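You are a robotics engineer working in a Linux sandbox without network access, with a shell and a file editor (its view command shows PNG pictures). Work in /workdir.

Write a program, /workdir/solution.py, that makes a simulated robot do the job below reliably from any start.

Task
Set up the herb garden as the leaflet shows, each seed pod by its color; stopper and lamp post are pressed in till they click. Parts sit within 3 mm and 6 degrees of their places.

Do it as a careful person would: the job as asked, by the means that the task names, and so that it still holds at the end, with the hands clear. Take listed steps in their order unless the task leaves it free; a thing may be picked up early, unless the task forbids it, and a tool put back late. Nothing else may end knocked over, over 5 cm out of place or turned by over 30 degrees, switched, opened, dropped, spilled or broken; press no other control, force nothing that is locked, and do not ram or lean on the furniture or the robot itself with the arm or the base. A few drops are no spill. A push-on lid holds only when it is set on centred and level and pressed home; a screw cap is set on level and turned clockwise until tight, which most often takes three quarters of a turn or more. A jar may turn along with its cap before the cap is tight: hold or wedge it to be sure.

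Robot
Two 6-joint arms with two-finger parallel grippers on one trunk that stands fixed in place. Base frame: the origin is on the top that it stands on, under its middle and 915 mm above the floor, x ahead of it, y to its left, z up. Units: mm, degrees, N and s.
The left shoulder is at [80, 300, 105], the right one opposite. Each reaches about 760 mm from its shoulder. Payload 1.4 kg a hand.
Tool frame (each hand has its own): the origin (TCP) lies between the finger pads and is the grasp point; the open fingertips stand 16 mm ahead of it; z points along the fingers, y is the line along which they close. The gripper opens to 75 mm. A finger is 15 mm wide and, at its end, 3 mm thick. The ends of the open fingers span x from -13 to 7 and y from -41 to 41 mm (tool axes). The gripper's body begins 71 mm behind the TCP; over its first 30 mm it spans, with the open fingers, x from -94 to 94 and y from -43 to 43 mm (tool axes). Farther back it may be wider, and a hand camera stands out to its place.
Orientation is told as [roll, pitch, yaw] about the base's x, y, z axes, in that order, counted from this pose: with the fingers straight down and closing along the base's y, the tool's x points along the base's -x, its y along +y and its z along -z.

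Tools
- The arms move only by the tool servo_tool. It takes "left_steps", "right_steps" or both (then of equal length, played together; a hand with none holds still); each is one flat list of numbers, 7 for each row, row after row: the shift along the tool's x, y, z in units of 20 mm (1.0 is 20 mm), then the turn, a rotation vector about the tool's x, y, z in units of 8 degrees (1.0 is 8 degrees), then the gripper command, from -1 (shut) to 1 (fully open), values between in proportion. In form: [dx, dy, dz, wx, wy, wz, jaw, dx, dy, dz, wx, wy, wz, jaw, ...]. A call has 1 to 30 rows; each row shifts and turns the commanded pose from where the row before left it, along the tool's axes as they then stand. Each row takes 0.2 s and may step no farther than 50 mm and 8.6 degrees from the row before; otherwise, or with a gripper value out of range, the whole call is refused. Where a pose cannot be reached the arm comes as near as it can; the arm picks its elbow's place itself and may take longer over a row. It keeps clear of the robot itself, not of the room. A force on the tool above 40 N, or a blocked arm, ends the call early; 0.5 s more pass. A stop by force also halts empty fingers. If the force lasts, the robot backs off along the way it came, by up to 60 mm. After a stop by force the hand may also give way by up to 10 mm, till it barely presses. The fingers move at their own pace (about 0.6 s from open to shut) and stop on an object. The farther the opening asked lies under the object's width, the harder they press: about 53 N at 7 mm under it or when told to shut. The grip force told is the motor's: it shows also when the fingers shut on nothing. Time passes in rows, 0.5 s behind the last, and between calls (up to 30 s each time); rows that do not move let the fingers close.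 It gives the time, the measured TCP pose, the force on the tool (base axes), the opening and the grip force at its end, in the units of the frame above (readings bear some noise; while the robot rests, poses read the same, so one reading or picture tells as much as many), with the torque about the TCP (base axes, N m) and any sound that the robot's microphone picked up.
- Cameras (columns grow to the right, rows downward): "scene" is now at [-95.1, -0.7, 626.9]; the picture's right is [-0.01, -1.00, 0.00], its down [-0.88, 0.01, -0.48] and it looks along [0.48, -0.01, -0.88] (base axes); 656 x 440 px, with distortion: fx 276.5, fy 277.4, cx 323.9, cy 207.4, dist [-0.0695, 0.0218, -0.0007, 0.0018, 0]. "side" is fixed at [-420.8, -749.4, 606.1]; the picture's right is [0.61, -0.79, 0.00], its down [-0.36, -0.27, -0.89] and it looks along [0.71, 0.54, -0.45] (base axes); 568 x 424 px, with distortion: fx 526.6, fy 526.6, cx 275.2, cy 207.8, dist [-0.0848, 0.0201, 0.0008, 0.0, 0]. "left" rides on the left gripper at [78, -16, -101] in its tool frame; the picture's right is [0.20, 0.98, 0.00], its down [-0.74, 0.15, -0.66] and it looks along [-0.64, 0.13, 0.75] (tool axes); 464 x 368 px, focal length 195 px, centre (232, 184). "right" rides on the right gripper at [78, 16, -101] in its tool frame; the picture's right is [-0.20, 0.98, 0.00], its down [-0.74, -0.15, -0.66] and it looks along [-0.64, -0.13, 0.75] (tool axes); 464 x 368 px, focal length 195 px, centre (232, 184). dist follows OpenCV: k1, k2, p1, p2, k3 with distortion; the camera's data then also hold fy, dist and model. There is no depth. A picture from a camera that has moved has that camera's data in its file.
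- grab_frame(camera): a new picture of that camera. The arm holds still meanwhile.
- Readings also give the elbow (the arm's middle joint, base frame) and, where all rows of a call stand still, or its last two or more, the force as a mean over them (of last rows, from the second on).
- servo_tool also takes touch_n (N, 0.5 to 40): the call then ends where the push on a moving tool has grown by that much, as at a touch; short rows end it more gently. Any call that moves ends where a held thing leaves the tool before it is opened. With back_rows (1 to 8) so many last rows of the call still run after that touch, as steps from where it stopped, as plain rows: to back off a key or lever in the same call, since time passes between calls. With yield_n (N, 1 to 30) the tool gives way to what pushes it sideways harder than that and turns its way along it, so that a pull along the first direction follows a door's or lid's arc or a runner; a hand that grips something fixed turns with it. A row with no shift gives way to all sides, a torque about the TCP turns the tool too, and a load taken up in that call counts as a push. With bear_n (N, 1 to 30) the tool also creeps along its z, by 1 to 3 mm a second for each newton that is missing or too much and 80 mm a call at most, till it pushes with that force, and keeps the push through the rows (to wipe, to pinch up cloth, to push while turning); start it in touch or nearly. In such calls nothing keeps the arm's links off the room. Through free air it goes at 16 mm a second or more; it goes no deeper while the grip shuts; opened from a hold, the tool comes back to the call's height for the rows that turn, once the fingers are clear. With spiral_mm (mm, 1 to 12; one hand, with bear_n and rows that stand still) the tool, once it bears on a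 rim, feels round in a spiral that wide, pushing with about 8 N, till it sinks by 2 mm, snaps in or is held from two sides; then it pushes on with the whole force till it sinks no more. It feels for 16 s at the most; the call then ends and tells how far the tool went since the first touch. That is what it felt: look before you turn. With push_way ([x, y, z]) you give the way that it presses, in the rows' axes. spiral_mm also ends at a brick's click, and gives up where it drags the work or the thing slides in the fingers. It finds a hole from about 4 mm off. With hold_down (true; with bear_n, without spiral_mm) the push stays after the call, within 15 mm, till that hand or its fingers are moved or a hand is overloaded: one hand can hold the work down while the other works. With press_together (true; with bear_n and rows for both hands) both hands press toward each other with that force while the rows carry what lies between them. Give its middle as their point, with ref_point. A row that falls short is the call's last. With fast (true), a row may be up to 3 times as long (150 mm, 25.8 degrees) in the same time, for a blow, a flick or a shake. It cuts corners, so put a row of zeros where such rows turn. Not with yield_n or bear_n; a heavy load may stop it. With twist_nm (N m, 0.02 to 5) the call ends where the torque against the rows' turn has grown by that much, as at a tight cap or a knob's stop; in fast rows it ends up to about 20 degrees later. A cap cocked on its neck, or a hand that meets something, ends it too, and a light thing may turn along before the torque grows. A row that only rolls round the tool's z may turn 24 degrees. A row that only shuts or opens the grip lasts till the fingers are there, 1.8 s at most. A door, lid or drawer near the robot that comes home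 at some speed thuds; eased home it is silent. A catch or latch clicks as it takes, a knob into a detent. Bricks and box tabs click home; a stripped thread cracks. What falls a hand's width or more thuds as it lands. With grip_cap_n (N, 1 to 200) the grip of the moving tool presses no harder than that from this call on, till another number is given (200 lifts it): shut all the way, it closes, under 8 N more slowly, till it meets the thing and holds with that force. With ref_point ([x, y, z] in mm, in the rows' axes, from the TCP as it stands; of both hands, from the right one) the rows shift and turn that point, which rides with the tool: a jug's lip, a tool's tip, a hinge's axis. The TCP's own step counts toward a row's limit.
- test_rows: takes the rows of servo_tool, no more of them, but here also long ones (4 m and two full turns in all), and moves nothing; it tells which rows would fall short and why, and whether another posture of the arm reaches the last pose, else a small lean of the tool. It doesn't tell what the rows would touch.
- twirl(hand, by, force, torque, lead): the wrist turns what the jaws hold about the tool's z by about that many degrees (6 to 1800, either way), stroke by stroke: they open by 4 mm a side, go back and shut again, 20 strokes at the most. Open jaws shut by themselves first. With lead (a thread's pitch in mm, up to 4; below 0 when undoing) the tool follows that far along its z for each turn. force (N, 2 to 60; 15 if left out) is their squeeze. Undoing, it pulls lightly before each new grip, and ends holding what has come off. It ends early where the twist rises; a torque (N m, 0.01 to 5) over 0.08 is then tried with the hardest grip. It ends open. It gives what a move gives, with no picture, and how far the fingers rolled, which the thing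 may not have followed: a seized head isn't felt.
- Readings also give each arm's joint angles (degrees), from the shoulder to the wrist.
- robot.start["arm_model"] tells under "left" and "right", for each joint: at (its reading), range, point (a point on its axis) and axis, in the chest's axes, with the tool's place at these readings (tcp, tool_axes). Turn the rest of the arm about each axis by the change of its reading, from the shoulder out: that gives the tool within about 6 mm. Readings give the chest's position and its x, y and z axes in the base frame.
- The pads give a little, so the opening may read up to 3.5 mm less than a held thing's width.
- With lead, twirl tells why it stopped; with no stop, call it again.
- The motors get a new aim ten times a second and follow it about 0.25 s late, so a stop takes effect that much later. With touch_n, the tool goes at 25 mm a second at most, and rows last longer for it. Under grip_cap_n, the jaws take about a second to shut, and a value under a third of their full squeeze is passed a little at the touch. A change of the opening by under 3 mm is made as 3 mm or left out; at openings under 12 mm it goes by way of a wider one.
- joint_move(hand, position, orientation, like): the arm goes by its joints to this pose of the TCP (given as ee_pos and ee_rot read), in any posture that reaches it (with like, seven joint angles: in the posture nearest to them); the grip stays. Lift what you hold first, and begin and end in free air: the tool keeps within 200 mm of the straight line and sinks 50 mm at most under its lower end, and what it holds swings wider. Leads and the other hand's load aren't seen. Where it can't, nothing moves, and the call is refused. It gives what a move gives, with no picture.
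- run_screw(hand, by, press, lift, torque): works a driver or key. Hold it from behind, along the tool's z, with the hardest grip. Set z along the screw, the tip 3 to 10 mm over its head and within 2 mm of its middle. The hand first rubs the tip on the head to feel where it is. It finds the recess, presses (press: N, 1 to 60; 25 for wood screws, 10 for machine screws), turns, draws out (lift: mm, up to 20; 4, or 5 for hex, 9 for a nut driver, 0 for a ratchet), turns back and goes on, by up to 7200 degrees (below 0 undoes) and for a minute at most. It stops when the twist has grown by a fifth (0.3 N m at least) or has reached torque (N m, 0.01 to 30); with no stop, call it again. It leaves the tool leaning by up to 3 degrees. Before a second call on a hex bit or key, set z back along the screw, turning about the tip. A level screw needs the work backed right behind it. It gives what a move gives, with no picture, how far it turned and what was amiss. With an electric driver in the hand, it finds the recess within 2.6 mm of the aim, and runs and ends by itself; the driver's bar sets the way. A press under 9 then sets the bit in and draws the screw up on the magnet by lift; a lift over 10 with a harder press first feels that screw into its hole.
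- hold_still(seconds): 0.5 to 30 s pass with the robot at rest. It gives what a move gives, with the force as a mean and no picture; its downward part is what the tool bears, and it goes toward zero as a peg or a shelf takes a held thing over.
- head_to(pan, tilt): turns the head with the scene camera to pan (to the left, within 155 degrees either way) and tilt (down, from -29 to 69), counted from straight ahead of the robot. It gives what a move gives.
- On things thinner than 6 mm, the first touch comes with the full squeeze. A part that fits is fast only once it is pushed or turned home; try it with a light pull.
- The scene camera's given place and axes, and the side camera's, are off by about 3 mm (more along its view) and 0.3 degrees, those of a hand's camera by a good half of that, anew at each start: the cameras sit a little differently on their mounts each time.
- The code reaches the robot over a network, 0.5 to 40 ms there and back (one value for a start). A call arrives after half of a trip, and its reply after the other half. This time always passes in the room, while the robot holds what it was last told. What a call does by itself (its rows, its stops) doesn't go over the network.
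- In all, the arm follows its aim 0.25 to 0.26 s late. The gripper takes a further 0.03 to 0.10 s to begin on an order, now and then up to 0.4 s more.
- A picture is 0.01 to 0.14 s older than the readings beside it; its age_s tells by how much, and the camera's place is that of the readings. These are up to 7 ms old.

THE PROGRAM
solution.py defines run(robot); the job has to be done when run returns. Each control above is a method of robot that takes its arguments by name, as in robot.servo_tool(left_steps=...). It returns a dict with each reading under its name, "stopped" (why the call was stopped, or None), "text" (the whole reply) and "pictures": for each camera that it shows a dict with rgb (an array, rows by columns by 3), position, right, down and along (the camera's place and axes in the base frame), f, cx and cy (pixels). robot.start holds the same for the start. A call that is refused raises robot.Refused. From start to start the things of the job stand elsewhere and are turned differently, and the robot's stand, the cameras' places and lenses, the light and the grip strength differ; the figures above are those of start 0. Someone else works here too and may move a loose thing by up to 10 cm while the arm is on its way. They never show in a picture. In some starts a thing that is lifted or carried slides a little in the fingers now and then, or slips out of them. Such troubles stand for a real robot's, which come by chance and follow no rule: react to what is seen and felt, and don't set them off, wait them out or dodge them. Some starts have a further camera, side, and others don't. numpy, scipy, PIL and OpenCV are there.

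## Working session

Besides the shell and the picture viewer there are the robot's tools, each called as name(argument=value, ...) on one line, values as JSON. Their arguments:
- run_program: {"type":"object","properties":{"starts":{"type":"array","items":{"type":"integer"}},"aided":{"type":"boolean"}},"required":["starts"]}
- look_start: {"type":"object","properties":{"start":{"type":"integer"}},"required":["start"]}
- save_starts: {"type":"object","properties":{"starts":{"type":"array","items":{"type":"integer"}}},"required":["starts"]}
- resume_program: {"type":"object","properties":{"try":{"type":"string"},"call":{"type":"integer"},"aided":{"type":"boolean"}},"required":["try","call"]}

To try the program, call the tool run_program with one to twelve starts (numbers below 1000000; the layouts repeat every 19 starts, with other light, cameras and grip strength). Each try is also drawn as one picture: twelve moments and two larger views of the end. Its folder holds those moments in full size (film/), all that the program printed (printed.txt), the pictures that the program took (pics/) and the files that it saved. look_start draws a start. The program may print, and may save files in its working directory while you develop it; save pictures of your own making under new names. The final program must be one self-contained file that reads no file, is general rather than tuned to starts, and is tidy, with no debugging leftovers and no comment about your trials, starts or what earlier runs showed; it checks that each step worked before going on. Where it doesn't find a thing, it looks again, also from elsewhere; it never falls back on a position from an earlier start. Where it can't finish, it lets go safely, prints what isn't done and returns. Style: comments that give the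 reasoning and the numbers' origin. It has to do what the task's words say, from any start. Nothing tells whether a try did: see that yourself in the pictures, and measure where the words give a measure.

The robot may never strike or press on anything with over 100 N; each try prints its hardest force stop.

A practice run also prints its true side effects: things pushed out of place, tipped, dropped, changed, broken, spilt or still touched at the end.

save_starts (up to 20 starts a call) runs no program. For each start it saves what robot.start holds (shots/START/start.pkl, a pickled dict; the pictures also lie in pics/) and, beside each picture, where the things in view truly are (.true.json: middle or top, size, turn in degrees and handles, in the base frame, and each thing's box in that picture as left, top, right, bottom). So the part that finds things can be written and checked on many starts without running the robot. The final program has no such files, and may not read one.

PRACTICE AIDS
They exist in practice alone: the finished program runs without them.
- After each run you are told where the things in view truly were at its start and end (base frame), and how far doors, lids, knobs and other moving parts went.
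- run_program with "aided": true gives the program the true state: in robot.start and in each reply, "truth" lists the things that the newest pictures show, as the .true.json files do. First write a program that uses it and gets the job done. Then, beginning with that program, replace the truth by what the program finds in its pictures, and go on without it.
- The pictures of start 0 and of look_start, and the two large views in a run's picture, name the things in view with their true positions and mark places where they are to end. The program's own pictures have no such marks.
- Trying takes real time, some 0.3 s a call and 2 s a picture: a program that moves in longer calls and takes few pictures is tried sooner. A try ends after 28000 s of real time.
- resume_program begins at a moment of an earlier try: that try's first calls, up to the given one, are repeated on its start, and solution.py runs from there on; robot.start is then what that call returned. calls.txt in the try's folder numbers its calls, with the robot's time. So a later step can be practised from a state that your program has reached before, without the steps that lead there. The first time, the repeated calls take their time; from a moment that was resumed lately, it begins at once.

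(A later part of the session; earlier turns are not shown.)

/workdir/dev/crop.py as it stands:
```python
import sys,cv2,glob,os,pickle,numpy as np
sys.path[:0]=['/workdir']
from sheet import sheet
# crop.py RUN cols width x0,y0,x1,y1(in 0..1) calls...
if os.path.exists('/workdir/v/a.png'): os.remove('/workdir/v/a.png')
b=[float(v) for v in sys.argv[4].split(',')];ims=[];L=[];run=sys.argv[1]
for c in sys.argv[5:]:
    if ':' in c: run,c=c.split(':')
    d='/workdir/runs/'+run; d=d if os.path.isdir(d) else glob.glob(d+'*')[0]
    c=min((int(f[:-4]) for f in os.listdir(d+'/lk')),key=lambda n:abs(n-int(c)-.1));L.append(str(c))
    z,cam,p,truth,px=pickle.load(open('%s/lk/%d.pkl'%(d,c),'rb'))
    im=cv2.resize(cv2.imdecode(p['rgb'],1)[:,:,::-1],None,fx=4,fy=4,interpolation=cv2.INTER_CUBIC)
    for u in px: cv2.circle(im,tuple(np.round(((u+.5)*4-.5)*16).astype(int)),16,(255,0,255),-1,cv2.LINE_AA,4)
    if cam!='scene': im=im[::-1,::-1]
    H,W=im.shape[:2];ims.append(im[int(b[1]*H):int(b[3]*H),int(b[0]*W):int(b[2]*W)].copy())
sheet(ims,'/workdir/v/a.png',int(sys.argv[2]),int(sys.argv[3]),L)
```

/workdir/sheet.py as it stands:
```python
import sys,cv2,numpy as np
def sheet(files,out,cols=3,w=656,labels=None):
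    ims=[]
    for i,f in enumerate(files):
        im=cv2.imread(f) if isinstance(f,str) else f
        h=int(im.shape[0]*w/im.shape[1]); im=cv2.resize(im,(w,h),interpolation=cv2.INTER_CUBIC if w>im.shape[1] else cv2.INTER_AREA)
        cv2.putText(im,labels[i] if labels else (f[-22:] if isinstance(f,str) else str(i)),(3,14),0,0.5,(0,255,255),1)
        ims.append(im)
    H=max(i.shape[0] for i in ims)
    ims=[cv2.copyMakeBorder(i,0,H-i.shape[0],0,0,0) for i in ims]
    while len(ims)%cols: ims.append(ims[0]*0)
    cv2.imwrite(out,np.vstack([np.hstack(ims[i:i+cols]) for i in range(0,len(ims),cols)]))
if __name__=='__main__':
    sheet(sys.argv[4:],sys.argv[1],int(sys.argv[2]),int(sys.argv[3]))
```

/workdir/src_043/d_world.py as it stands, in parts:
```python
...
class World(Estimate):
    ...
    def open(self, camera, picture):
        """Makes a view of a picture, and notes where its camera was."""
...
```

```bash
cd /workdir; cat src/e_arm.py
```

```text
# ---------------------------------------------------------------------- arms

class Trouble(Exception):
    """Something did not work out."""


class Arm:
    """One arm's kinematics and motions, in terms of the angles that it reads.

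    Each joint is a spring that drags its link against dry friction, so a link stays
    put while its command is within a band round it. The figures were measured by
    pressing on the counter and by watching small steps with the hand's camera.
    """

    JOINTS = [0, 1, 3, 4, 5, 6]  # the third of the seven told joints does not exist
    STIFFNESS = np.radians([80, 80, 80, 10, 10, 10])  # N m a degree
    BACKLASH = np.array([.15, 0, 0, 0, .1, .1])  # gravity takes it out of the three others

    def __init__(self, robot, side):
        self.robot, self.side = robot, side
        model = robot.start['arm_model'][side]
        chest = from_axes(robot.start['chest position'], robot.start['chest axes'])
        self.zero = np.array(model['at'])[self.JOINTS]
        self.limits = np.array(model['range'])[self.JOINTS].T
        self.limits[0, 2] = 33  # with a straighter elbow the wrist no longer follows its command
        self.axes = unit(np.array(model['axis'])[self.JOINTS]) @ chest[:3, :3].T
        self.pivots = at(chest, np.array(model['point'])[self.JOINTS])
        self.tool = chest @ from_axes(model['tcp'], model['tool_axes'])
        self.twists = np.zeros((6, 4, 4))
        for twist, axis, pivot in zip(self.twists, self.axes, self.pivots):
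            twist[:3] = np.c_[skew(axis), np.cross(pivot, axis)]
        self.joints, self.clicked, self.partner = self.zero, False, None
        self.holding = 0  # the width of what the fingers hold
        self.take(robot.start)
        self.aim = self.read  # the commanded pose, which the rows step on from
        self.astray = False  # after a stop, it is only surely known once synced in free air
        self.jaw, self.push = 1., np.zeros(6)
        # The friction bands' middles and half widths are kept up to date as it moves.
        self.middle, self.band = np.zeros(6), np.array([.35, 1, .8, .7, .65, .55])

    def take(self, reply):
        """Notes the readings of a reply."""
        turn = Rotation.from_euler('xyz', reply[self.side + '_ee_rot'], degrees=True)
        self.settle(frame(reply[self.side + '_ee_pos'], turn.as_rotvec(degrees=True)) @ HAND_DOWN)
        self.width = reply[self.side + '_width']
        self.clicked |= 'snap' in reply['text'] or 'click' in reply['text']
        self.force = np.array(reply.get(self.side + '_mean force', reply[self.side + '_contact_force']))

    def settle(self, read):
        """Notes the read pose. The motors' angles follow from it finer than they are told."""
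        motors = self.solve(read, spare=None)[0]
        self.joints = np.clip(self.joints, motors - self.BACKLASH, motors + self.BACKLASH)
        self.read, self.pose = read, self.forward(self.joints)[0]

    def forward(self, joints):
        """Tool poses, Jacobians and pivots for one set or a stack of joint angles."""
        angle = np.radians(joints - self.zero)[..., None, None]
        turns = np.eye(4) + np.sin(angle) * self.twists + (1 - np.cos(angle)) * (self.twists @ self.twists)
        links = np.stack(list(itertools.accumulate(np.moveaxis(turns, -3, 0), np.matmul)), -3)
        pose = links[..., 5, :, :] @ self.tool
        axes = (links[..., :3, :3] @ self.axes[..., None])[..., 0]
        pivots = (links[..., :3, :3] @ self.pivots[..., None])[..., 0] + links[..., :3, 3]
        shifts = np.radians(np.cross(axes, pose[..., None, :3, 3] - pivots))
        return pose, np.swapaxes(np.concatenate([shifts, axes], -1), -1, -2), pivots

    def solve(self, poses, spare=2.5):
        """Joint angles for one pose or a stack, and by how much they miss (mm + degrees).

        Each joint keeps spare degrees from its limit, where the place is kept and the
        orientation gives way. Without spare, the posture next to the present one is meant.
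        """
        goals = poses.reshape(-1, 4, 4)
        joints = np.tile(self.joints, (len(goals), 1))
        if spare is not None:
            # Start from the elbow-up posture that is turned toward the goal.
            wrists = at(goals, at(inv(self.tool), self.pivots[5])) - self.pivots[0]
            bearing = np.degrees(np.arctan2(wrists[:, 1], wrists[:, 0]))
            heading = np.degrees(np.arctan2(-goals[:, 0, 1], goals[:, 1, 1]))
            joints[:] = [0, 15, 70, 55, 90, 0]
            joints[:, 0] = bearing * self.axes[0, 2]
            joints[:, 5] = np.clip(wrap(bearing - heading), -100, 100) * (self.axes[5] @ self.tool[:3, 2])
        low, high = (-360, 360) if spare is None else self.limits + [[spare], [-spare]]
        weight = np.array([1, 1, 1, .5, .5, .5])
        for _ in range(40):
            pose, jacobian, _ = self.forward(joints)
            error = six(goals @ inv(pose))
            error[:, :3] = goals[:, :3, 3] - pose[:, :3, 3]
            step = np.zeros_like(joints)
            for _ in range(2):
                free = ~((joints <= low) & (step < 0) | (joints >= high) & (step > 0))
                rows = jacobian * weight[:, None] * free[:, None]
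                normal = rows.swapaxes(1, 2) @ rows + 1e-3 * np.eye(6)
                step = np.linalg.solve(normal, rows.swapaxes(1, 2) @ (error * weight)[..., None])[..., 0]
            joints = np.clip(joints + step * 15 / np.maximum(abs(step).max(1), 15)[:, None], low, high)
            if abs(step).max() < .003:
                break
        miss = length(error[:, :3]) + length(error[:, 3:])
        return joints.reshape(poses.shape[:-2] + (6,)), miss.reshape(poses.shape[:-2])

    def sweep(self, start, end):
        """Joint angles from one posture to another, easing in and out."""
        way = self.forward(np.linspace(start, end, 9))[0]
        steps = six(inv(way[:-1]) @ way[1:])
        count = int(max(length(steps[:, :3]).sum() / 25, length(steps[:, 3:]).sum() / 4.5)) + 2
        share = (1 - np.cos(np.linspace(0, np.pi, count + 1)[1:, None])) / 2
        return start + share * (end - start)

    def follow(self, path, push=None):
        """Moves through joint angles, leading each joint by its friction.

        A joint that is not to move is commanded to the middle of its band, where the
        command's jitter cannot shift it. With push, the springs are wound up as well.
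        """
        way, anchor, idle, orders = np.zeros(6), self.joints, np.full(6, np.inf), []
        # The shoulder's friction grows with its load; its band is kept for a reach of 350 mm.
        loads = np.ones((len(path), 6))
        loads[:, 1] = length(self.forward(path)[0][:, :2, 3] - self.pivots[0, :2]).clip(200) / 350
        for joints, load in zip(path, loads):
            moved = abs(joints - anchor) > .1
            way, anchor = np.where(moved, np.sign(joints - anchor), way), np.where(moved, joints, anchor)
            idle = np.where(moved, 0, idle + 1)
            orders.append(joints + self.middle + way * self.band * load)
        if push is not None:
            orders = orders + np.linspace(self.push, push + np.zeros(6), len(path) + 1)[1:]
        self.push = np.zeros(6) + (0 if push is None else push)
        self.joints = path[-1] - way  # so that the links end trailing their motors
        arrived = self.command(self.forward(np.array(orders))[0])
        if push is None and arrived and abs(path[-1] - self.joints).max() < 3:
            short = np.clip(path[-1] - self.joints, -.6, .6) * (idle < 4)
            self.middle = np.clip(self.middle + .25 * short, -2, 2)
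            self.band = np.clip(self.band + .3 * way * short, .2, 2)
        return arrived

    def wind_up(self, point, force):
        """How far the commands must lead the joints for a force at a point of the tool."""
        pose, jacobian, _ = self.forward(self.joints)
        wrench = np.r_[np.degrees(force), np.cross(pose[:3, :3] @ point, force)] / 1000
        return jacobian.T @ wrench / self.STIFFNESS

    def command(self, poses, **options):
        """Sends the commanded pose through these poses. Returns whether nothing stopped it."""
        rows, aim = [], self.aim
        for pose in [*poses, poses[-1], poses[-1]]:  # two still rows let the arm come to rest
            # A row may step 50 mm and 8.6 degrees at most.
            way = six(inv(aim) @ pose)
            for left in range(int(max(length(way[:3]) / 48, length(way[3:]) / 8.3)) + 1, 0, -1):
                step = np.round(six(inv(aim) @ pose) / left, 6)
                aim = aim @ nudge(step)
                rows.append([*step[:3] / 20, *step[3:] / 8, self.jaw])
        for first in range(0, len(rows), 30):
            steps = np.ravel(rows[first:first + 30]).tolist()
            reply = self.robot.servo_tool(**{self.side + '_steps': steps}, **options)
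            self.take(reply)
            self.aim, stopped = aim, reply['stopped'] or 'out of reach' in reply['text']
            if stopped:  # a stop resets the commands of both arms
                self.partner.sync()
                self.sync()
                self.astray = True
                break
        if self.holding and self.width < self.holding - 5:
            self.holding = 0
            raise Trouble('it slipped out of the fingers')
        return not stopped

    def sync(self):
        """Sets the commanded pose to the read one, where it is not known."""
        self.aim, self.astray, self.middle, self.push = self.read, False, np.zeros(6), np.zeros(6)
        turn = Rotation.from_matrix((self.aim @ HAND_DOWN)[:3, :3]).as_euler('xyz', degrees=True)
        try:
            self.take(self.robot.joint_move(hand=self.side, position=self.aim[:3, 3].tolist(), orientation=turn.tolist()))
        except self.robot.Refused as refusal:
            print('The', self.side, 'arm goes on from where it is:', refusal)

    def grip(self, opening, **options):
        """Moves the fingers toward an opening in mm, with the arm relaxed."""
        relaxed = self.forward(self.joints + self.middle)[0]
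        self.push = np.zeros(6)
        self.command([relaxed])
        self.set_jaw(opening)
        self.holding = 0
        self.command([relaxed], **options)

    def set_jaw(self, opening):
        """The opening that the fingers take up during the next motion."""
        self.jaw = float(np.clip(opening / 37.5 - 1, -1, 1))
```

```bash
cd /workdir; ls runs/043_start209/lk | sort -n | awk -F_ '$1>=438 && $1<=484' | tr '\n' ' '; python dev/crop.py 043_start209 3 620 0,0,1,1 446 458 461 462 464 473 && echo ok
```

```text
45.pkl 46.pkl 438.pkl 440.pkl 446.pkl 449.pkl 451.pkl 456.pkl 458.pkl 461.pkl 462.pkl 464.pkl 466.pkl 473.pkl 476.pkl 478.pkl 480.pkl 482.pkl ok
```

View /workdir/v/a.png

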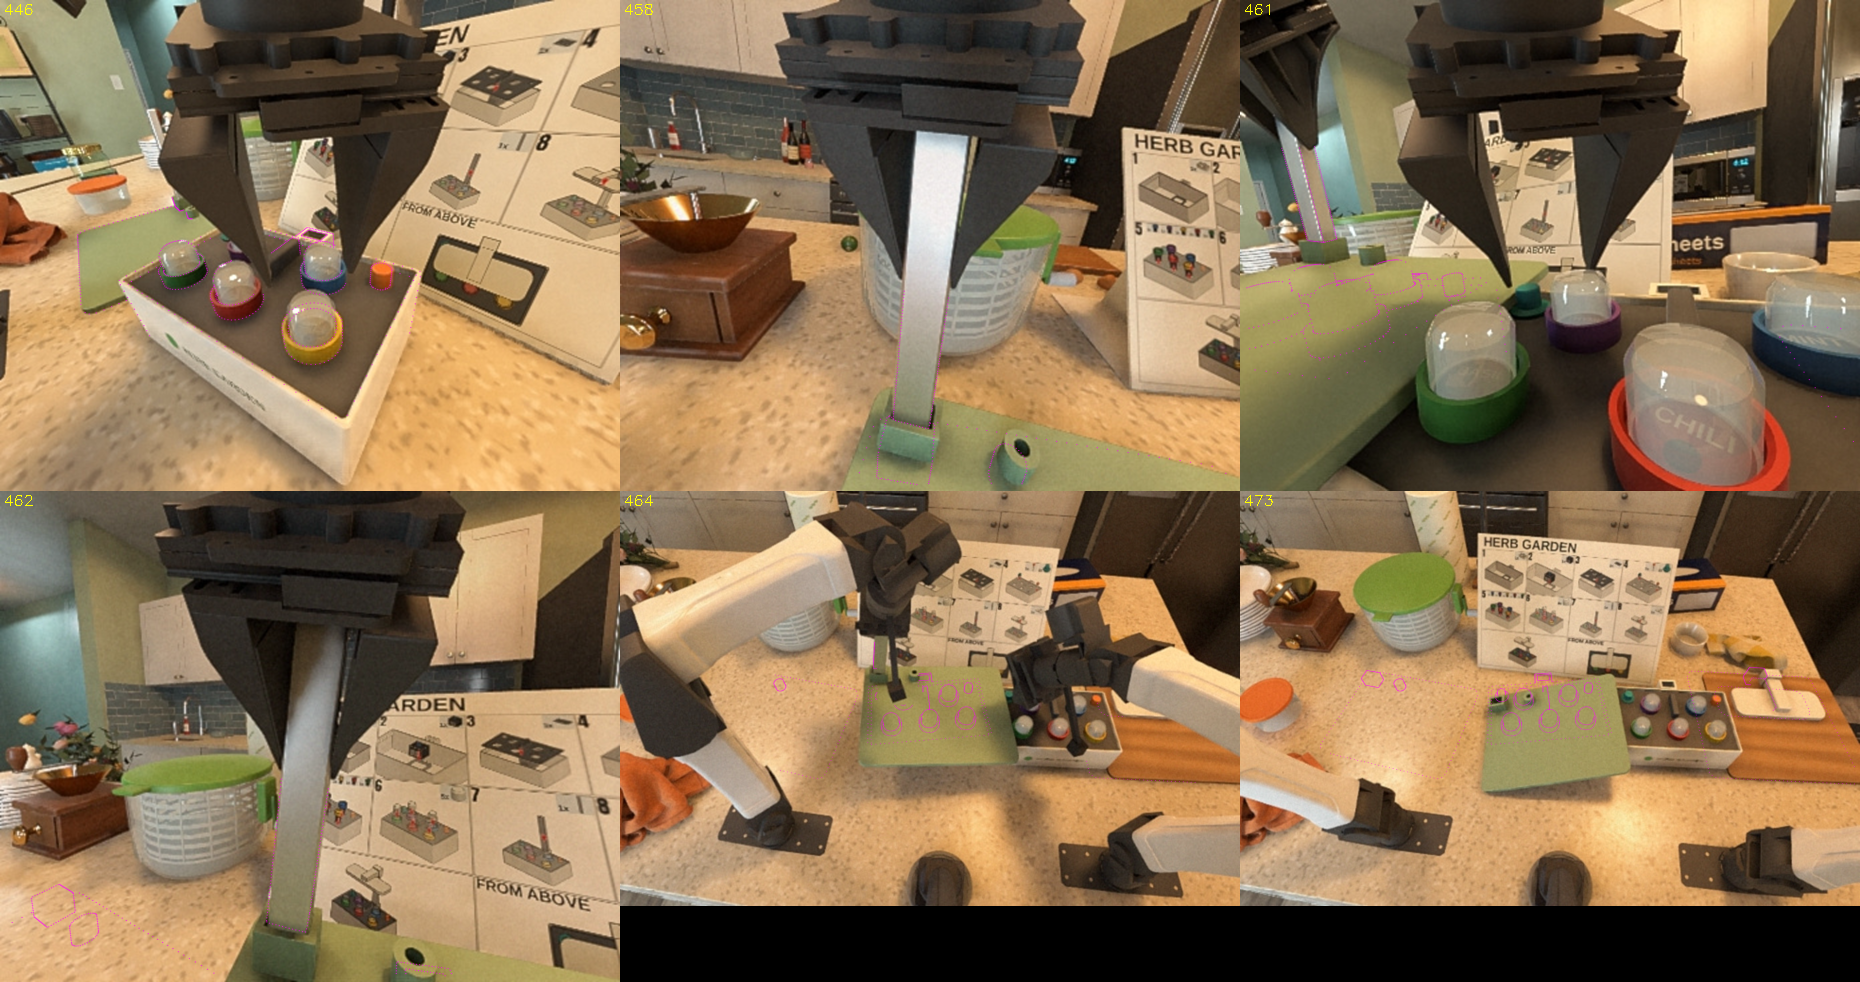

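View /workdir/runs/043_start209/film.png

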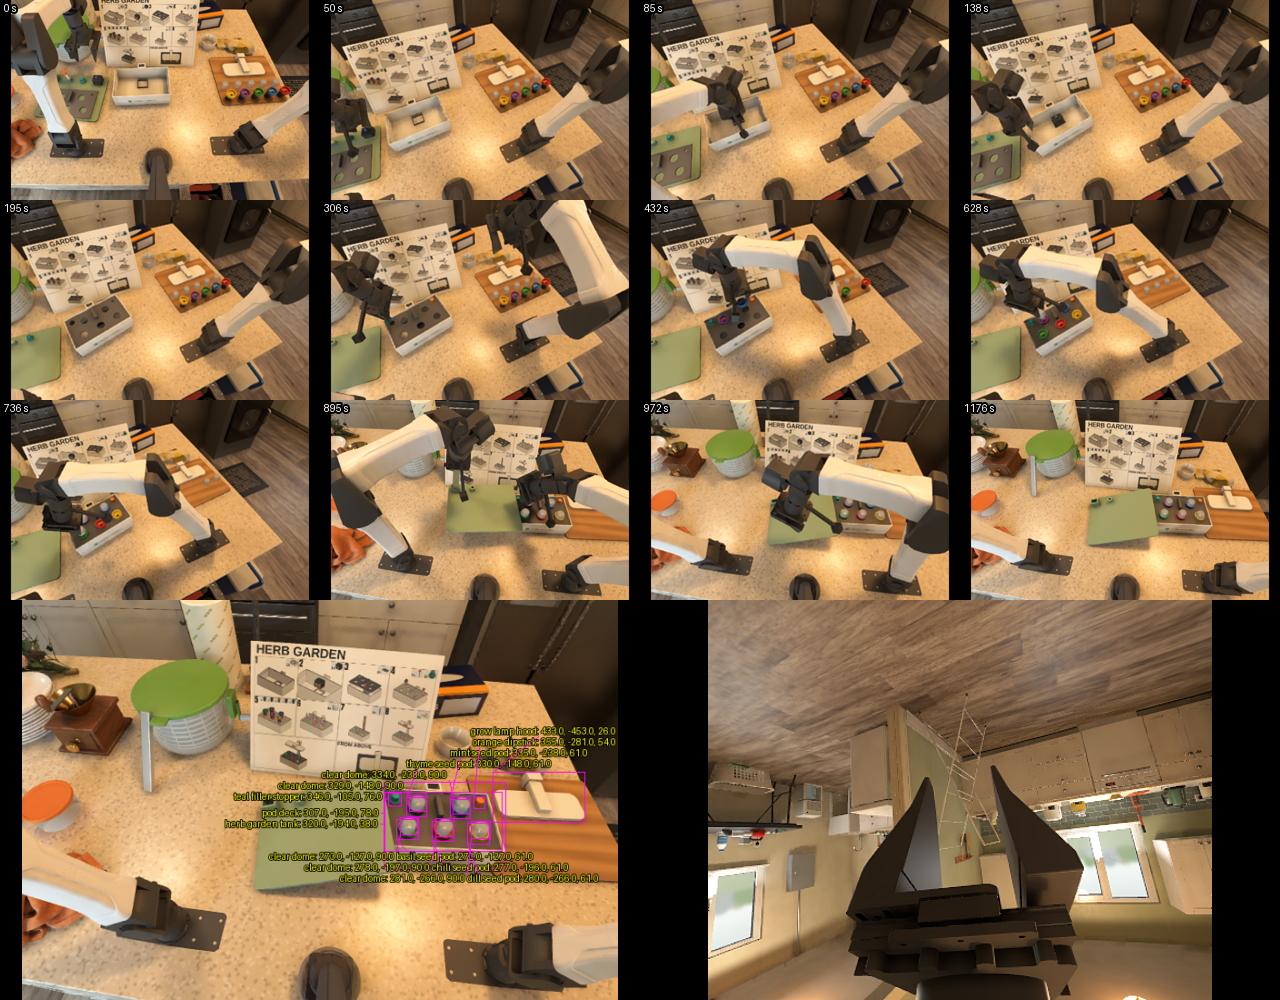

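```bash
cd /workdir; cat > dev/t70.py <<'E'
import glob,re,sys
part=sys.argv[1]
for f in sorted(glob.glob('/workdir/runs/0[34]*_start*/out.txt')):
    L=open(f).read().split('\n'); step=''
    for i,l in enumerate(L):
        if l.startswith('=='): step=l.split()[1]
        if step==part and 'in hand' in l:
            pre=[x.strip() for x in L[i-4:i] if 'glide' in x][-1:]
            nxt=[x.strip() for x in L[i+1:i+5] if 'glide' in x or 'look' in x][:2]
            print(f.split('/')[3], l.strip()[8:], '|', ' | '.join(nxt)[6:150])
E
python dev/t70.py post | tail -75 | cut -c1-190
```

```text
030_start10 [-1.3 -0.2 -1.2 -0.2 -0.1 -0.1] | [ 1.7 -0.4  1.4  0.2  0.4 -0.1] [-4.3 -2.7 -4.4] | look 390 left post 0.51 | all 0.47
030_start11 [-0.3  0.7  1.   0.1 -0.4 -0.1] | [ 1.9 -0.5  2.2  0.3  0.6 -0.1] [-3.9 -2.2 -4.4] | look 402 left post 0.44 | all 0.42
030_start14 [ 1.8  0.  -1.8 -0.1 -0.  -0. ] | [ 1.5 -0.7  2.4  0.5  0.4 -0.2] [-3.8 -3.3 -3.8] | look 425 left post 0.40 | all 0.39
030_start20 [-0.9 -0.5 -2.2 -0.4 -0.1 -0. ] | [ 3.5 -1.2  1.   0.3  0.6 -0.1] [-4.2 -2.8 -3.9] | look 658 left post 0.46 | all 0.42
030_start21 [-2.  -0.4  0.8 -0.3 -0.3 -0.1] | [ 2.3 -1.4  1.   0.2  0.3 -0.1] [-4.2 -2.1 -4.1] | look 394 left post 0.50 | all 0.44
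030_start24 [ 0.7 -1.6 -0.4 -0.8 -0.2 -0.1] | [ 2.  -0.6  1.6  0.2  0.5 -0.1] [-4.5 -2.2 -4.3] | look 516 left post 0.48 | all 0.45
030_start28 [-1.   0.2 -2.2 -0.1 -0.2 -0. ] | [ 0.8 -0.4  0.2  0.   0.   0. ] [-3.7 -2.6 -4.6] | look 417 left post 0.49 | all 0.47
030_start31 [ 1.3  0.6  1.3  0.1 -0.8 -0.1] | [ 1.8 -0.7  1.5  0.4  0.7 -0.2] [-4.1 -3.2 -4.4] | look 421 left post 0.49 | all 0.46
030_start32 [-0.4 -0.9 -3.8 -0.5 -0.6 -0.1] | [ 3.  -1.5  0.7  0.2  0.3 -0.1] [-4.7 -2.5 -3.9] | look 380 left post 0.51 | all 0.48
030_start4 [ 0.4 -0.6  0.2 -0.4 -0.7 -0.1] | [ 2.3 -1.1  0.7  0.1  0.2 -0. ] [-4.  -2.3 -4. ] | look 532 left post 0.49 | all 0.44
034_start14 [ 0.3  0.3 -0.8  0.1  0.1 -0. ] | [-0.5  0.2 -0.7 -0.2 -0.2  0.1] [-3.9 -3.2 -4.4] | look 439 left post 0.39 | all 0.38
034_start20 [-0.3 -1.5 -1.  -0.8 -0.2 -0.1] | [ 2.1 -0.4  2.4  0.2  0.5 -0.1] [-4.2 -2.4 -4. ] | look 450 left post 0.46 | all 0.43
034_start21 [ 0.8  0.5  0.5  0.2 -0.2 -0. ] | [ 1.3 -0.4  1.2  0.2  0.2 -0.1] [-4.  -2.6 -4.3] | look 468 left post 0.54 | all 0.48
034_start3 [ 1.  -1.3 -0.5 -0.6 -0.3 -0.1] | [ 0.3  0.3  1.6  0.2  0.3 -0.1] [-3.6 -2.1 -4.3] | look 422 left post 0.46 | all 0.44
034_start4 [-0.  -0.3 -0.6 -0.2 -0.4 -0.1] | [ 0.7  0.2  2.5  0.3  0.6 -0.1] [-4.  -2.5 -3.9] | look 411 left post 0.49 | all 0.45
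034_start40 [-0.9 -0.4 -2.7 -0.3 -0.4 -0.1] | [-0.2  1.8  4.3  0.5  0.7 -0.2] [-3.9 -2.5 -3.9] | look 450 left post 0.49 | all 0.44
034_start43 [-0.2 -1.  -0.6 -0.5 -0.6 -0.1] | [ 2.2 -1.2  0.3  0.2  0.5 -0.1] [-4.  -2.5 -4.2] | look 436 left post 0.48 | all 0.45
034_start44 [ 2.7 -1.1  0.4 -0.5 -0.5 -0. ] | [ 0.5  0.6  2.6  0.2  0.4 -0.1] [-4.2 -2.9 -4.1] | look 424 left post 0.47 | all 0.46
034_start47 [ 1.3 -1.6 -1.7 -0.8 -0.7 -0.1] | [ 2.1 -0.5  1.8  0.   0.1 -0. ] [-3.7 -2.1 -4.2] | look 406 left post 0.52 | all 0.49
034_start53 [ 1.7 -1.1 -1.6 -0.6 -0.4 -0.1] | [ 2.1 -0.4  2.3  0.1  0.2 -0. ] [-4.  -3.  -4.2] | look 497 left post 0.44 | all 0.42
034_start8 [ 1.4 -0.   1.1 -0.2 -0.5 -0. ] | [ 1.7 -0.3  2.5  0.4  0.9 -0.2] [-3.3 -2.4 -3.8] | look 441 left post 0.52 | all 0.47
036_start20 [-0.4 -0.6 -1.8 -0.4 -0.1 -0.1] | [ 2.  -0.5  1.5  0.2  0.4 -0.1] [-4.5 -2.6 -4.3] | look 450 left post 0.45 | all 0.43
037_start109 [-1.   0.3 -0.5  0.   0.3 -0. ] | [-0.5  2.4  2.9  0.4  0.4 -0.2] [-4.2 -3.  -4.4] | look 534 left post 0.40 | all 0.39
037_start110 [ 0.6 -1.2 -0.2 -0.6 -0.4 -0.1] | [ 0.9 -0.8 -1.   0.   0.1 -0. ] [-4.  -2.6 -4. ] | look 461 left post 0.45 | all 0.43
037_start111 [ 0.8 -1.8  0.4 -0.8 -1.  -0.1] | [ 1.9 -1.6 -0.6  0.1  0.1 -0. ] [-3.6 -2.1 -4.1] | look 509 left post 0.53 | all 0.48
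037_start112 [-0.1  0.4  0.2 -0.  -0.7 -0.1] | [ 3.5 -1.2  2.6  0.3  0.5 -0.2] [-3.6 -3.1 -4. ] | look 524 left post 0.51 | all 0.46
037_start113 [-0.2 -0.8  1.3 -0.5 -0.7 -0.1] | [ 2.1 -1.2  0.7  0.3  0.6 -0.1] [-4.  -2.  -4.3] | look 437 left post 0.51 | all 0.47
037_start114 [-1.5  0.7 -0.9  0.3  0.4 -0.1] | [ 2.7 -0.9  2.6  0.3  0.3 -0.2] [-3.8 -3.5 -4. ] | look 547 left post 0.46 | all 0.44
037_start116 [-0.  -0.8 -1.6 -0.5 -0.4 -0.1] | [ 1.3 -1.   0.2  0.2  0.3 -0.1] [-3.7 -2.5 -4.1] | look 494 left post 0.47 | all 0.42
037_start117 [ 0.4  0.6  1.2  0.1 -0.9 -0.1] | [-0.5  0.9  1.8  0.5  0.7 -0.3] [-3.7 -2.7 -4.6] | look 470 left post 0.53 | all 0.47
037_start20 [ 0.8 -1.2 -1.8 -0.6 -0.3 -0.1] | [ 1.2 -0.5  0.1  0.   0.  -0. ] [-4.5 -2.3 -3.9] | look 487 left post 0.43 | all 0.40
037_start44 [ 1.9 -0.7 -0.1 -0.4 -0.4 -0.1] | [ 1.8 -0.2  2.5  0.2  0.4 -0.1] [-4.3 -3.  -4.3] | look 427 left post 0.47 | all 0.45
037_start45 [ 1.4  1.5  0.2  0.6 -0.2  0. ] | [ 1.6 -0.6  1.3  0.2  0.2 -0.1] [-3.7 -2.7 -4.1] | look 520 left post 0.48 | all 0.46
038_start118 [-0.  -1.1 -0.6 -0.5 -0.1 -0.1] | [-0.5 -0.3 -1.8  0.   0.1 -0. ] [-3.  -2.4 -3.3] | glide [-1.7 -1.2  1.4  0.  -0.   0.1] [-4.5 -1.9 -4.4]
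038_start118 [ 0.7  0.3 -0.4 -0.1 -0.3  0. ] | [-0.1  2.   1.   0.1  0.  -0.3] [-3.7 -3.3 -3.5] | look 461 left post 0.40 | all 0.44
038_start121 [ 1.4  0.7  0.2  0.4 -0.1 -0. ] | [ 0.6 -0.3  0.3  0.2  0.3 -0.1] [-4.  -2.6 -4.7] | look 591 left post 0.51 | all 0.47
038_start125 [-0.5  1.1  0.7  0.4  0.3 -0. ] | [ 1.1 -0.5  0.8  0.2  0.2 -0.1] [-3.4 -2.9 -3.8] | glide [-1.2  1.2  1.7 -0.3 -0.5  0. ] [-4.  -2.2 -4.7]
038_start125 [-0.4 -0.7 -1.4 -0.5  0.1  0.1] | [ 0.6 -1.8  0.4  0.4  0.1 -0.1] [-3.4 -3.5 -4. ] | look 480 left post 0.44 | all 0.47
038_start127 [ 1.1 -0.6  0.1 -0.4 -0.6 -0.1] | [ 2.2 -0.6  2.5  0.2  0.4 -0.1] [-4.2 -2.6 -4.3] | look 452 left post 0.50 | all 0.46
038_start129 [ 0.8 -1.1 -0.3 -0.6 -0.4 -0.1] | [ 0.1 -0.5 -1.5  0.   0.1 -0. ] [-3.  -1.4 -3.8] | glide [-2.5 -3.2 -0.7  0.1 -0.1  0.2] [-4.5 -1.8 -4.9]
038_start129 [ 0.9  0.3  0.9 -0.1 -0.1  0.1] | [ 1.7 -2.3  1.4  0.6  0.2 -0.3] [-4.2 -3.9 -4.3] | look 534 left post 0.40 | all 0.49
038_start129 [-0.7  0.6  2.4  0.2  0.1  0. ] | [ 1.4 -1.6  1.5  0.7  0.2 -0.3] [-3.8 -3.6 -4.5] | look 768 left post 0.46 | all 0.49
041_start201 [-0.9 -0.5 -1.1 -0.5 -0.4 -0.1] | [ 1.4 -1.  -0.1  0.1  0.2  0. ] [-3.7 -2.2 -4.4] | look 452 left post 0.48 | all 0.44
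041_start202 [ 0.9 -0.5 -1.6 -0.4 -0.5 -0.1] | [ 2.4 -1.   1.9  0.1  0.1 -0. ] [-4.2 -3.2 -4.3] | look 438 left post 0.44 | all 0.42
041_start203 [0.4 1.2 0.6 0.5 0.1 0. ] | [ 0.3 -0.4  0.4  0.1  0.2 -0. ] [-4.7 -2.2 -4.4] | look 446 left post 0.54 | all 0.51
041_start204 [ 1.4  0.1 -0.8 -0.   0.1 -0.1] | [ 2.2 -0.3  4.   0.4  0.3 -0.2] [-4.1 -3.2 -3.9] | look 418 left post 0.45 | all 0.42
041_start205 [ 0.2  0.3 -1.4 -0.1 -0.2 -0.1] | [ 3.8 -1.5  1.8  0.2  0.5 -0.1] [-4.1 -2.5 -4.4] | look 416 left post 0.49 | all 0.44
041_start206 [ 2.3 -0.2  0.4 -0.2 -0.5 -0.1] | [ 3.8 -1.6  3.4  0.8  1.  -0.4] [-3.2 -3.  -4.1] | look 438 left post 0.54 | all 0.47
041_start207 [ 0.   0.4  0.7  0.  -0.8 -0.1] | [ 2.4 -0.1  3.8  0.5  0.8 -0.3] [-3.7 -2.7 -4.1] | look 428 left post 0.48 | all 0.44
041_start208 [-0.4  0.3 -1.4 -0.1 -0.4 -0.1] | [-0.2  0.9  2.7  0.2  0.3 -0.1] [-4.  -2.2 -4.4] | look 411 left post 0.52 | all 0.49
041_start208 [ 0.8 -1.5 -1.7 -0.6  0.6  0.1] | [ 8.2 -4.3  0.3  1.   1.9 -0.7] [-3.8 -2.5 -3.9] | look 650 left post 0.56 | all 0.50
041_start211 [-0.6 -0.3  0.3 -0.3 -0.7 -0.1] | [ 2.  -1.1  1.3  0.2  0.3 -0.1] [-3.2 -3.1 -3.6] | look 414 left post 0.47 | all 0.43
043_start200 [ 1.6 -0.5  1.8 -0.3 -0.7 -0. ] | [ 3.5 -0.9  2.5  0.3  0.7 -0.2] [-5.1 -3.1 -4.4] | look 419 left post 0.48 | all 0.47
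043_start202 [ 2.3 -0.5  1.1 -0.2 -0.9 -0.1] | [ 0.8 -0.6 -0.   0.4  0.7 -0.3] [-4.3 -3.1 -4.3] | look 429 left post 0.47 | all 0.43
043_start203 [-1.1 -1.  -2.4 -0.4  0.2 -0. ] | [ 0.9 -0.4  0.7 -0.  -0.   0. ] [-4.  -3.2 -4.5] | look 443 left post 0.47 | all 0.46
043_start208 [ 0.7 -0.7 -0.1 -0.5 -0.6 -0.1] | [ 2.7 -1.4  0.9  0.2  0.3 -0.1] [-3.7 -2.7 -4.6] | look 434 left post 0.54 | all 0.48
043_start209 [-0.2 -0.3  0.5 -0.2  0.3 -0.1] | [ 4.6  0.5  9.2  0.8  0.9 -0.4] [-4.  -3.5 -8.7] | look 458 left mat 0.04 post 0.52 | all 0.25
043_start212 [ 0.6 -0.  -0.5 -0.2 -0.7 -0.1] | [ 2.9 -0.9  3.   0.3  0.5 -0.2] [-3.3 -3.1 -4.3] | look 434 left post 0.47 | all 0.44
043_start213 [ 0.8  0.  -0.8 -0.1 -0.5 -0.1] | [ 2.7 -1.1  1.3  0.2  0.6 -0.1] [-3.9 -3.  -3.9] | look 435 left post 0.49 | all 0.44
043_start214 [-0.3 -1.  -1.7 -0.5 -0.6 -0.2] | [ 1.2 -0.3  1.3  0.1  0.2 -0. ] [-4.2 -2.9 -3.9] | look 417 left post 0.49 | all 0.44
043_start215 [-0.8 -1.1 -0.5 -0.6 -0.7 -0.1] | [ 0.2  0.1  0.7  0.1  0.1 -0. ] [-4.2 -3.  -4.4] | look 445 left post 0.46 | all 0.44
043_start216 [-0.3  0.4 -0.3 -0.1 -0.6 -0.1] | [ 1.9 -0.6  1.9  0.2  0.4 -0.1] [-3.8 -2.5 -3.9] | look 437 left post 0.41 | all 0.39
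043_start217 [ 0.8 -1.  -1.4 -0.5 -0.1 -0.1] | [ 1.8 -0.6  1.2  0.3  0.6 -0.1] [-3.1 -3.  -4.1] | look 447 left post 0.54 | all 0.48
043_start218 [ 1.8 -1.2 -1.3 -0.5  0.3 -0. ] | [ 2.6 -0.7  1.8  0.3  0.6 -0.2] [-4.2 -2.3 -4.6] | look 516 left post 0.53 | all 0.49
```

```bash
cd /workdir; cat src/b_shapes.py
```

```text
# -------------------------------------------------------------------- shapes

class Block:
    """An upright block with rounded corners, or a hole of that shape.

    half: half its size along x and y. edges: which outlines show in pictures, of
    t(op), b(ottom) and s(ides); a capital adds those within the silhouette. taper: how
    much narrower its foot is. tone: its colour. shade: 1 if it is always lighter than
    what lies beside it, -1 if darker.
    """

    def __init__(self, half, heights, middle=(0, 0), radius=0, bevel=0, taper=0, edges='tbs',
                 hole=False, solid=True, tone=None, shade=0):
        self.half, self.middle = np.array(half, float), np.array([*middle, 0.])
        self.bottom, self.top = heights
        self.radius, self.bevel, self.taper, self.edges = radius, bevel, taper, edges
        self.hole, self.solid, self.tone, self.shade = hole, solid and not hole, tone, shade
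        self.core = np.array([*self.half - radius, 0])
        self.slope = taper / (self.top - self.bottom)
        self.spacing = np.clip(self.half.sum() / 14, 2, 8)
        # Points and outward normals round the block: a side and a corner at a time.
        points, normals = [], []
        for quarter, corner in enumerate(self.core * [(1, 1, 0), (-1, 1, 0), (-1, -1, 0), (1, -1, 0)]):
            out, along = flat(yaw=90 * quarter)[:3, :2].T
            for share in self.shares(2 * abs(self.core @ along)):
                points.append(corner + radius * out - along * share * 2 * abs(self.core @ along))
                normals.append(out)
            for share in self.shares(radius * np.pi / 2):
                normals.append(flat(yaw=90 * (quarter + share))[:3, 0])
                points.append(corner + radius * normals[-1])
        self.rim, self.normals = np.array(points) + self.middle, np.array(normals)
        self.corners = self.middle + list(itertools.product(*zip(-self.half, self.half), heights))
        # Bounding planes (normal, offset), to tell what the block hides.
        around = np.array([flat(yaw=yaw)[:3, 0] for yaw in np.arange(0, 360, 22.5 if radius > 4 else 90)])
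        offsets = around @ self.middle + abs(around) @ self.core + radius - self.slope * self.top
        self.planes = np.vstack([np.c_[around - self.slope * UP, offsets],
                                 [*UP, self.top], [*-UP, -self.bottom]])

    def shares(self, span):
        count = int(span / self.spacing + .5)
        return (np.arange(count) + .5) / max(count, 1)

    def outline(self, eye):
        """Points of the edges that face an eye: place, direction, outward normal, shade."""
        found = [(np.zeros((0, 3)),) * 3 + (np.zeros(0),)]
        side = unit(self.normals - self.slope * UP) * (-1 if self.hole else 1)
        along = np.cross(UP, self.normals)
        for key, height, cap, inset in (('t', self.top, UP, 0), ('b', self.bottom, -UP, self.taper)):
            if key in self.edges.lower():
                points = self.rim - inset * self.normals + height * UP
                sight = unit(eye - points)
                cap_shows, side_shows = sight @ cap > 0, (sight * side).sum(1) > 0
                crease = cap_shows & side_shows
                out = unit(np.cross(along, sight))
                out *= np.sign((out * (cap + side)).sum(1))[:, None]
                # A bevel draws the outline in from the sharp corner.
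                points = points + self.bevel * (np.where(crease[:, None], unit(cap + side), out) - cap - side)
                keep = cap_shows | side_shows if key.upper() in self.edges else cap_shows != side_shows
                found.append((points[keep], along[keep], out[keep], np.where(crease, 0, self.shade)[keep]))
        shares = self.shares(self.top - self.bottom)[:, None] if 's' in self.edges.lower() else []
        for hand in (1, -1) if len(shares) else ():
            # The upright line at which the line of sight grazes the block.
            head = self.middle + self.top * UP
            out = unit(np.cross(UP, eye - head)) * hand
            for _ in range(3):
                corner = head + np.sign(out) * self.core
                sight = (eye - corner) * [1, 1, 0]
                cosine = (self.radius + self.slope * (eye - corner)[2]) / max(length(sight), 1e-6)
                out = unit(cosine * unit(sight) + hand * np.sqrt(max(0, 1 - cosine ** 2)) * np.cross(UP, unit(sight)))
            if abs(cosine) < 1:
                down = (self.bottom - self.top) * UP - self.taper * out
                found.append((corner + self.radius * out + shares * down, unit(down) + 0 * shares,
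                              out + 0 * shares, np.full(len(shares), self.shade)))
        beside = (eye - self.middle) * [1, 1, 0]
        if 'S' in self.edges and (abs(beside[:2]) > self.half + .2 * length(beside)).all():
            corner = self.middle + np.sign(beside) * (self.core + .7 * self.radius) + self.top * UP
            found.append((corner + shares * (self.bottom - self.top) * UP, UP + 0 * shares,
                          unit(np.cross(UP, beside)) + 0 * shares, np.zeros(len(shares))))
        return [np.concatenate(column) for column in zip(*found)]

    def moved(self, shift):
        return Block(self.half, (self.bottom + shift[2], self.top + shift[2]), (self.middle + shift)[:2], self.radius,
                     self.bevel, self.taper, self.edges, self.hole, self.solid, self.tone, self.shade)

    def holds(self, other):
        return self.distance(other.middle + UP * (other.bottom + other.top) / 2) < 0

    def distance(self, points):
        """How far points lie outside the block (below zero: inside)."""
        past = abs(points - self.middle) - self.core
        aside = length(np.maximum(past[..., :2], 0)) + np.minimum(past[..., :2].max(-1), 0) - self.radius
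        above = np.maximum(points[..., 2] - self.top, self.bottom - points[..., 2])
        return np.hypot(np.maximum(aside, 0), np.maximum(above, 0)) + np.minimum(np.maximum(aside, above), 0)


def disc(radius, heights, middle=(0, 0), **look):
    return Block((radius, radius), heights, middle, radius, **look)


def behind(planes, eye, points, depth):
    """Which points an eye sees only through more than this depth of a convex body."""
    rays = points - eye
    rate = rays @ planes[:, :3].T
    cross = (planes[:, 3] - planes[:, :3] @ eye) / np.where(abs(rate) < 1e-9, 1e-9, rate)
    enter = np.where(rate < 0, cross, 0).max(1).clip(0)
    leave = np.where(rate >= 0, cross, 1).min(1).clip(max=1)
    return (leave - enter) * length(rays) > depth


# The kit's sizes were measured by fitting these outlines to close-up pictures from
# many sides. The leaflet gives the order of the steps and each pod's hole.
BACK = 440  # the leaflet and the kitchen's other things stand behind this x
TRAY_TOP = 9  # of the mat and the board that the parts are laid out on
TANK_FLOOR, TANK_TOP, CRADLE_X, SOCKET_X = 8, 76, 30, 82.3
DECK_TOP, POD_RING, POD_FLOOR, POD_TOP, POST_TOP = 5, 33.2, 40, 47, 190
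SLEEVE_X = 104.8
POD_HOLES = {'green': (-30, 70), 'red': (-30, 0), 'yellow': (-30, -70),
             'purple': (26, 45), 'blue': (26, -45)}
STOPPER_HOLE, DIPSTICK_HOLE = (44, 88), (44, -88)
STANDS = {'dipstick': (78, 40), 'post': (78.2, 110.2)}  # sleeves on the mat that hold these upright

SHAPES = {
    'tank': [
        Block((69.5, 115), (0, TANK_TOP), radius=4, bevel=1, edges='ts', solid=False, tone='white'),
        Block((66.6, 112.1), (TANK_FLOOR, TANK_TOP), bevel=1, edges='t', hole=True),
        Block((19.8, 24), (TANK_FLOOR, 13.2), (CRADLE_X, 0), edges='tb', solid=False, shade=-1),
        Block((16.7, 20.9), (TANK_FLOOR, 13.2), (CRADLE_X, 0), edges='tb', hole=True),
        Block((11.8, 17.1), (0, 75.4), (SOCKET_X, 0), edges='ts', solid=False),
        Block((7.5, 12.5), (20, 75.4), (SOCKET_X, 0), edges='T', hole=True, shade=1),
        *(Block((1.5, 115), (0, TANK_TOP), (x, 0), edges='') for x in (68, -68)),
        *(Block((69.5, 1.5), (0, TANK_TOP), (0, y), edges='') for y in (113.5, -113.5))],
    'mat': [
        Block((110, 140), (0, 8.3), radius=15, edges='tb', solid=False, tone='mat'),
        disc(10.9, (TRAY_TOP, 27.2), STANDS['dipstick']),
        Block((12.5, 17.4), (TRAY_TOP, 33.5), STANDS['post'])],
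    'board': [Block((135, 150), (0, 7.2), radius=15, edges='tb', solid=False, tone='wood')],
    'pump': [
        Block((16.7, 19.7), (0, 33.6), radius=2.6, bevel=2.6, tone='black', shade=-1),
        disc(5, (33.6, 46), bevel=1.8, tone='blue')],
    'deck': [
        Block((65, 110), (0, DECK_TOP), edges='tb', tone='slate'),
        *(disc(15.3, (0, DECK_TOP), place, edges='Tb', hole=True, tone='slate') for place in POD_HOLES.values()),
        disc(10.7, (0, DECK_TOP), STOPPER_HOLE, edges='tb', hole=True),
        disc(5.3, (0, DECK_TOP), DIPSTICK_HOLE, edges='tb', hole=True),
        Block((24.1, 4.4), (DECK_TOP, 23), (25.7, 0), radius=1.5, bevel=1.5, edges='ts')],
    'dipstick': [
        disc(8, (50, 66), bevel=1, tone='orange'),
        disc(4.3, (0, 50), bevel=1.5, edges='bs', tone='white')],
    'stopper': [
        disc(13, (6.3, 10), bevel=.3, edges='tb', tone='teal'),
        disc(7.9, (10, 23), bevel=1, edges='ts'),
        disc(8.9, (0, 6.3), bevel=1, edges='bs')],
    'post': [Block((7, 12), (0, POST_TOP), radius=1, bevel=1, edges='tbS')],
    'hood': [
        Block((37.6, 100), (0, 11), (37.6, 0), radius=20, bevel=1.6, edges='tb', tone='white'),
        Block((40.5, 15), (11, 26.3), (52.2, 0), radius=1.5, bevel=1.5, edges='ts'),
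        Block((12, 17.3), (0, 34), (SLEEVE_X, 0))],
    'dome': [
        disc(14.95, (0, 28.1), bevel=10, edges='t', tone='glass'),
        disc(14.95, (0, 18), edges='bs', tone='glass')],
    **{colour + ' pod': [
        disc(19.1, (POD_RING, 46.6), bevel=.3, tone=colour),
        disc(15.4, (POD_FLOOR, 44.8), edges='T', hole=True),
        disc(14.1, (0, POD_RING), bevel=.5, taper=2, edges='bs', tone='black', shade=-1)]
       for colour in POD_HOLES}}


def hand_hulls(opening, side):
    """Corners of the two fingers, the gripper's body and its camera, in the tool frame.

    The finger's wedge was measured in pictures of one hand taken by the other.
    """
    finger = np.array([(7, 0, 16), (-3, 0, 16), (7, 3, 16), (-3, 3, 16), (7, 0, -70), (7, 26, -62),
                       (7, 26, -70), (-98, 0, -47), (-98, 0, -65), (-98, 26, -55)]) + (0, opening / 2, 0)
    body = np.array(list(itertools.product((-98, 7), (-48, 48), (-62, -170))))
    camera = np.array(list(itertools.product((7, 100), (-25, 25), (-88, -125))))
    return [finger, finger * (1, -1, 1), body, camera + (0, -16 if side == 'left' else 16, 0)]
```

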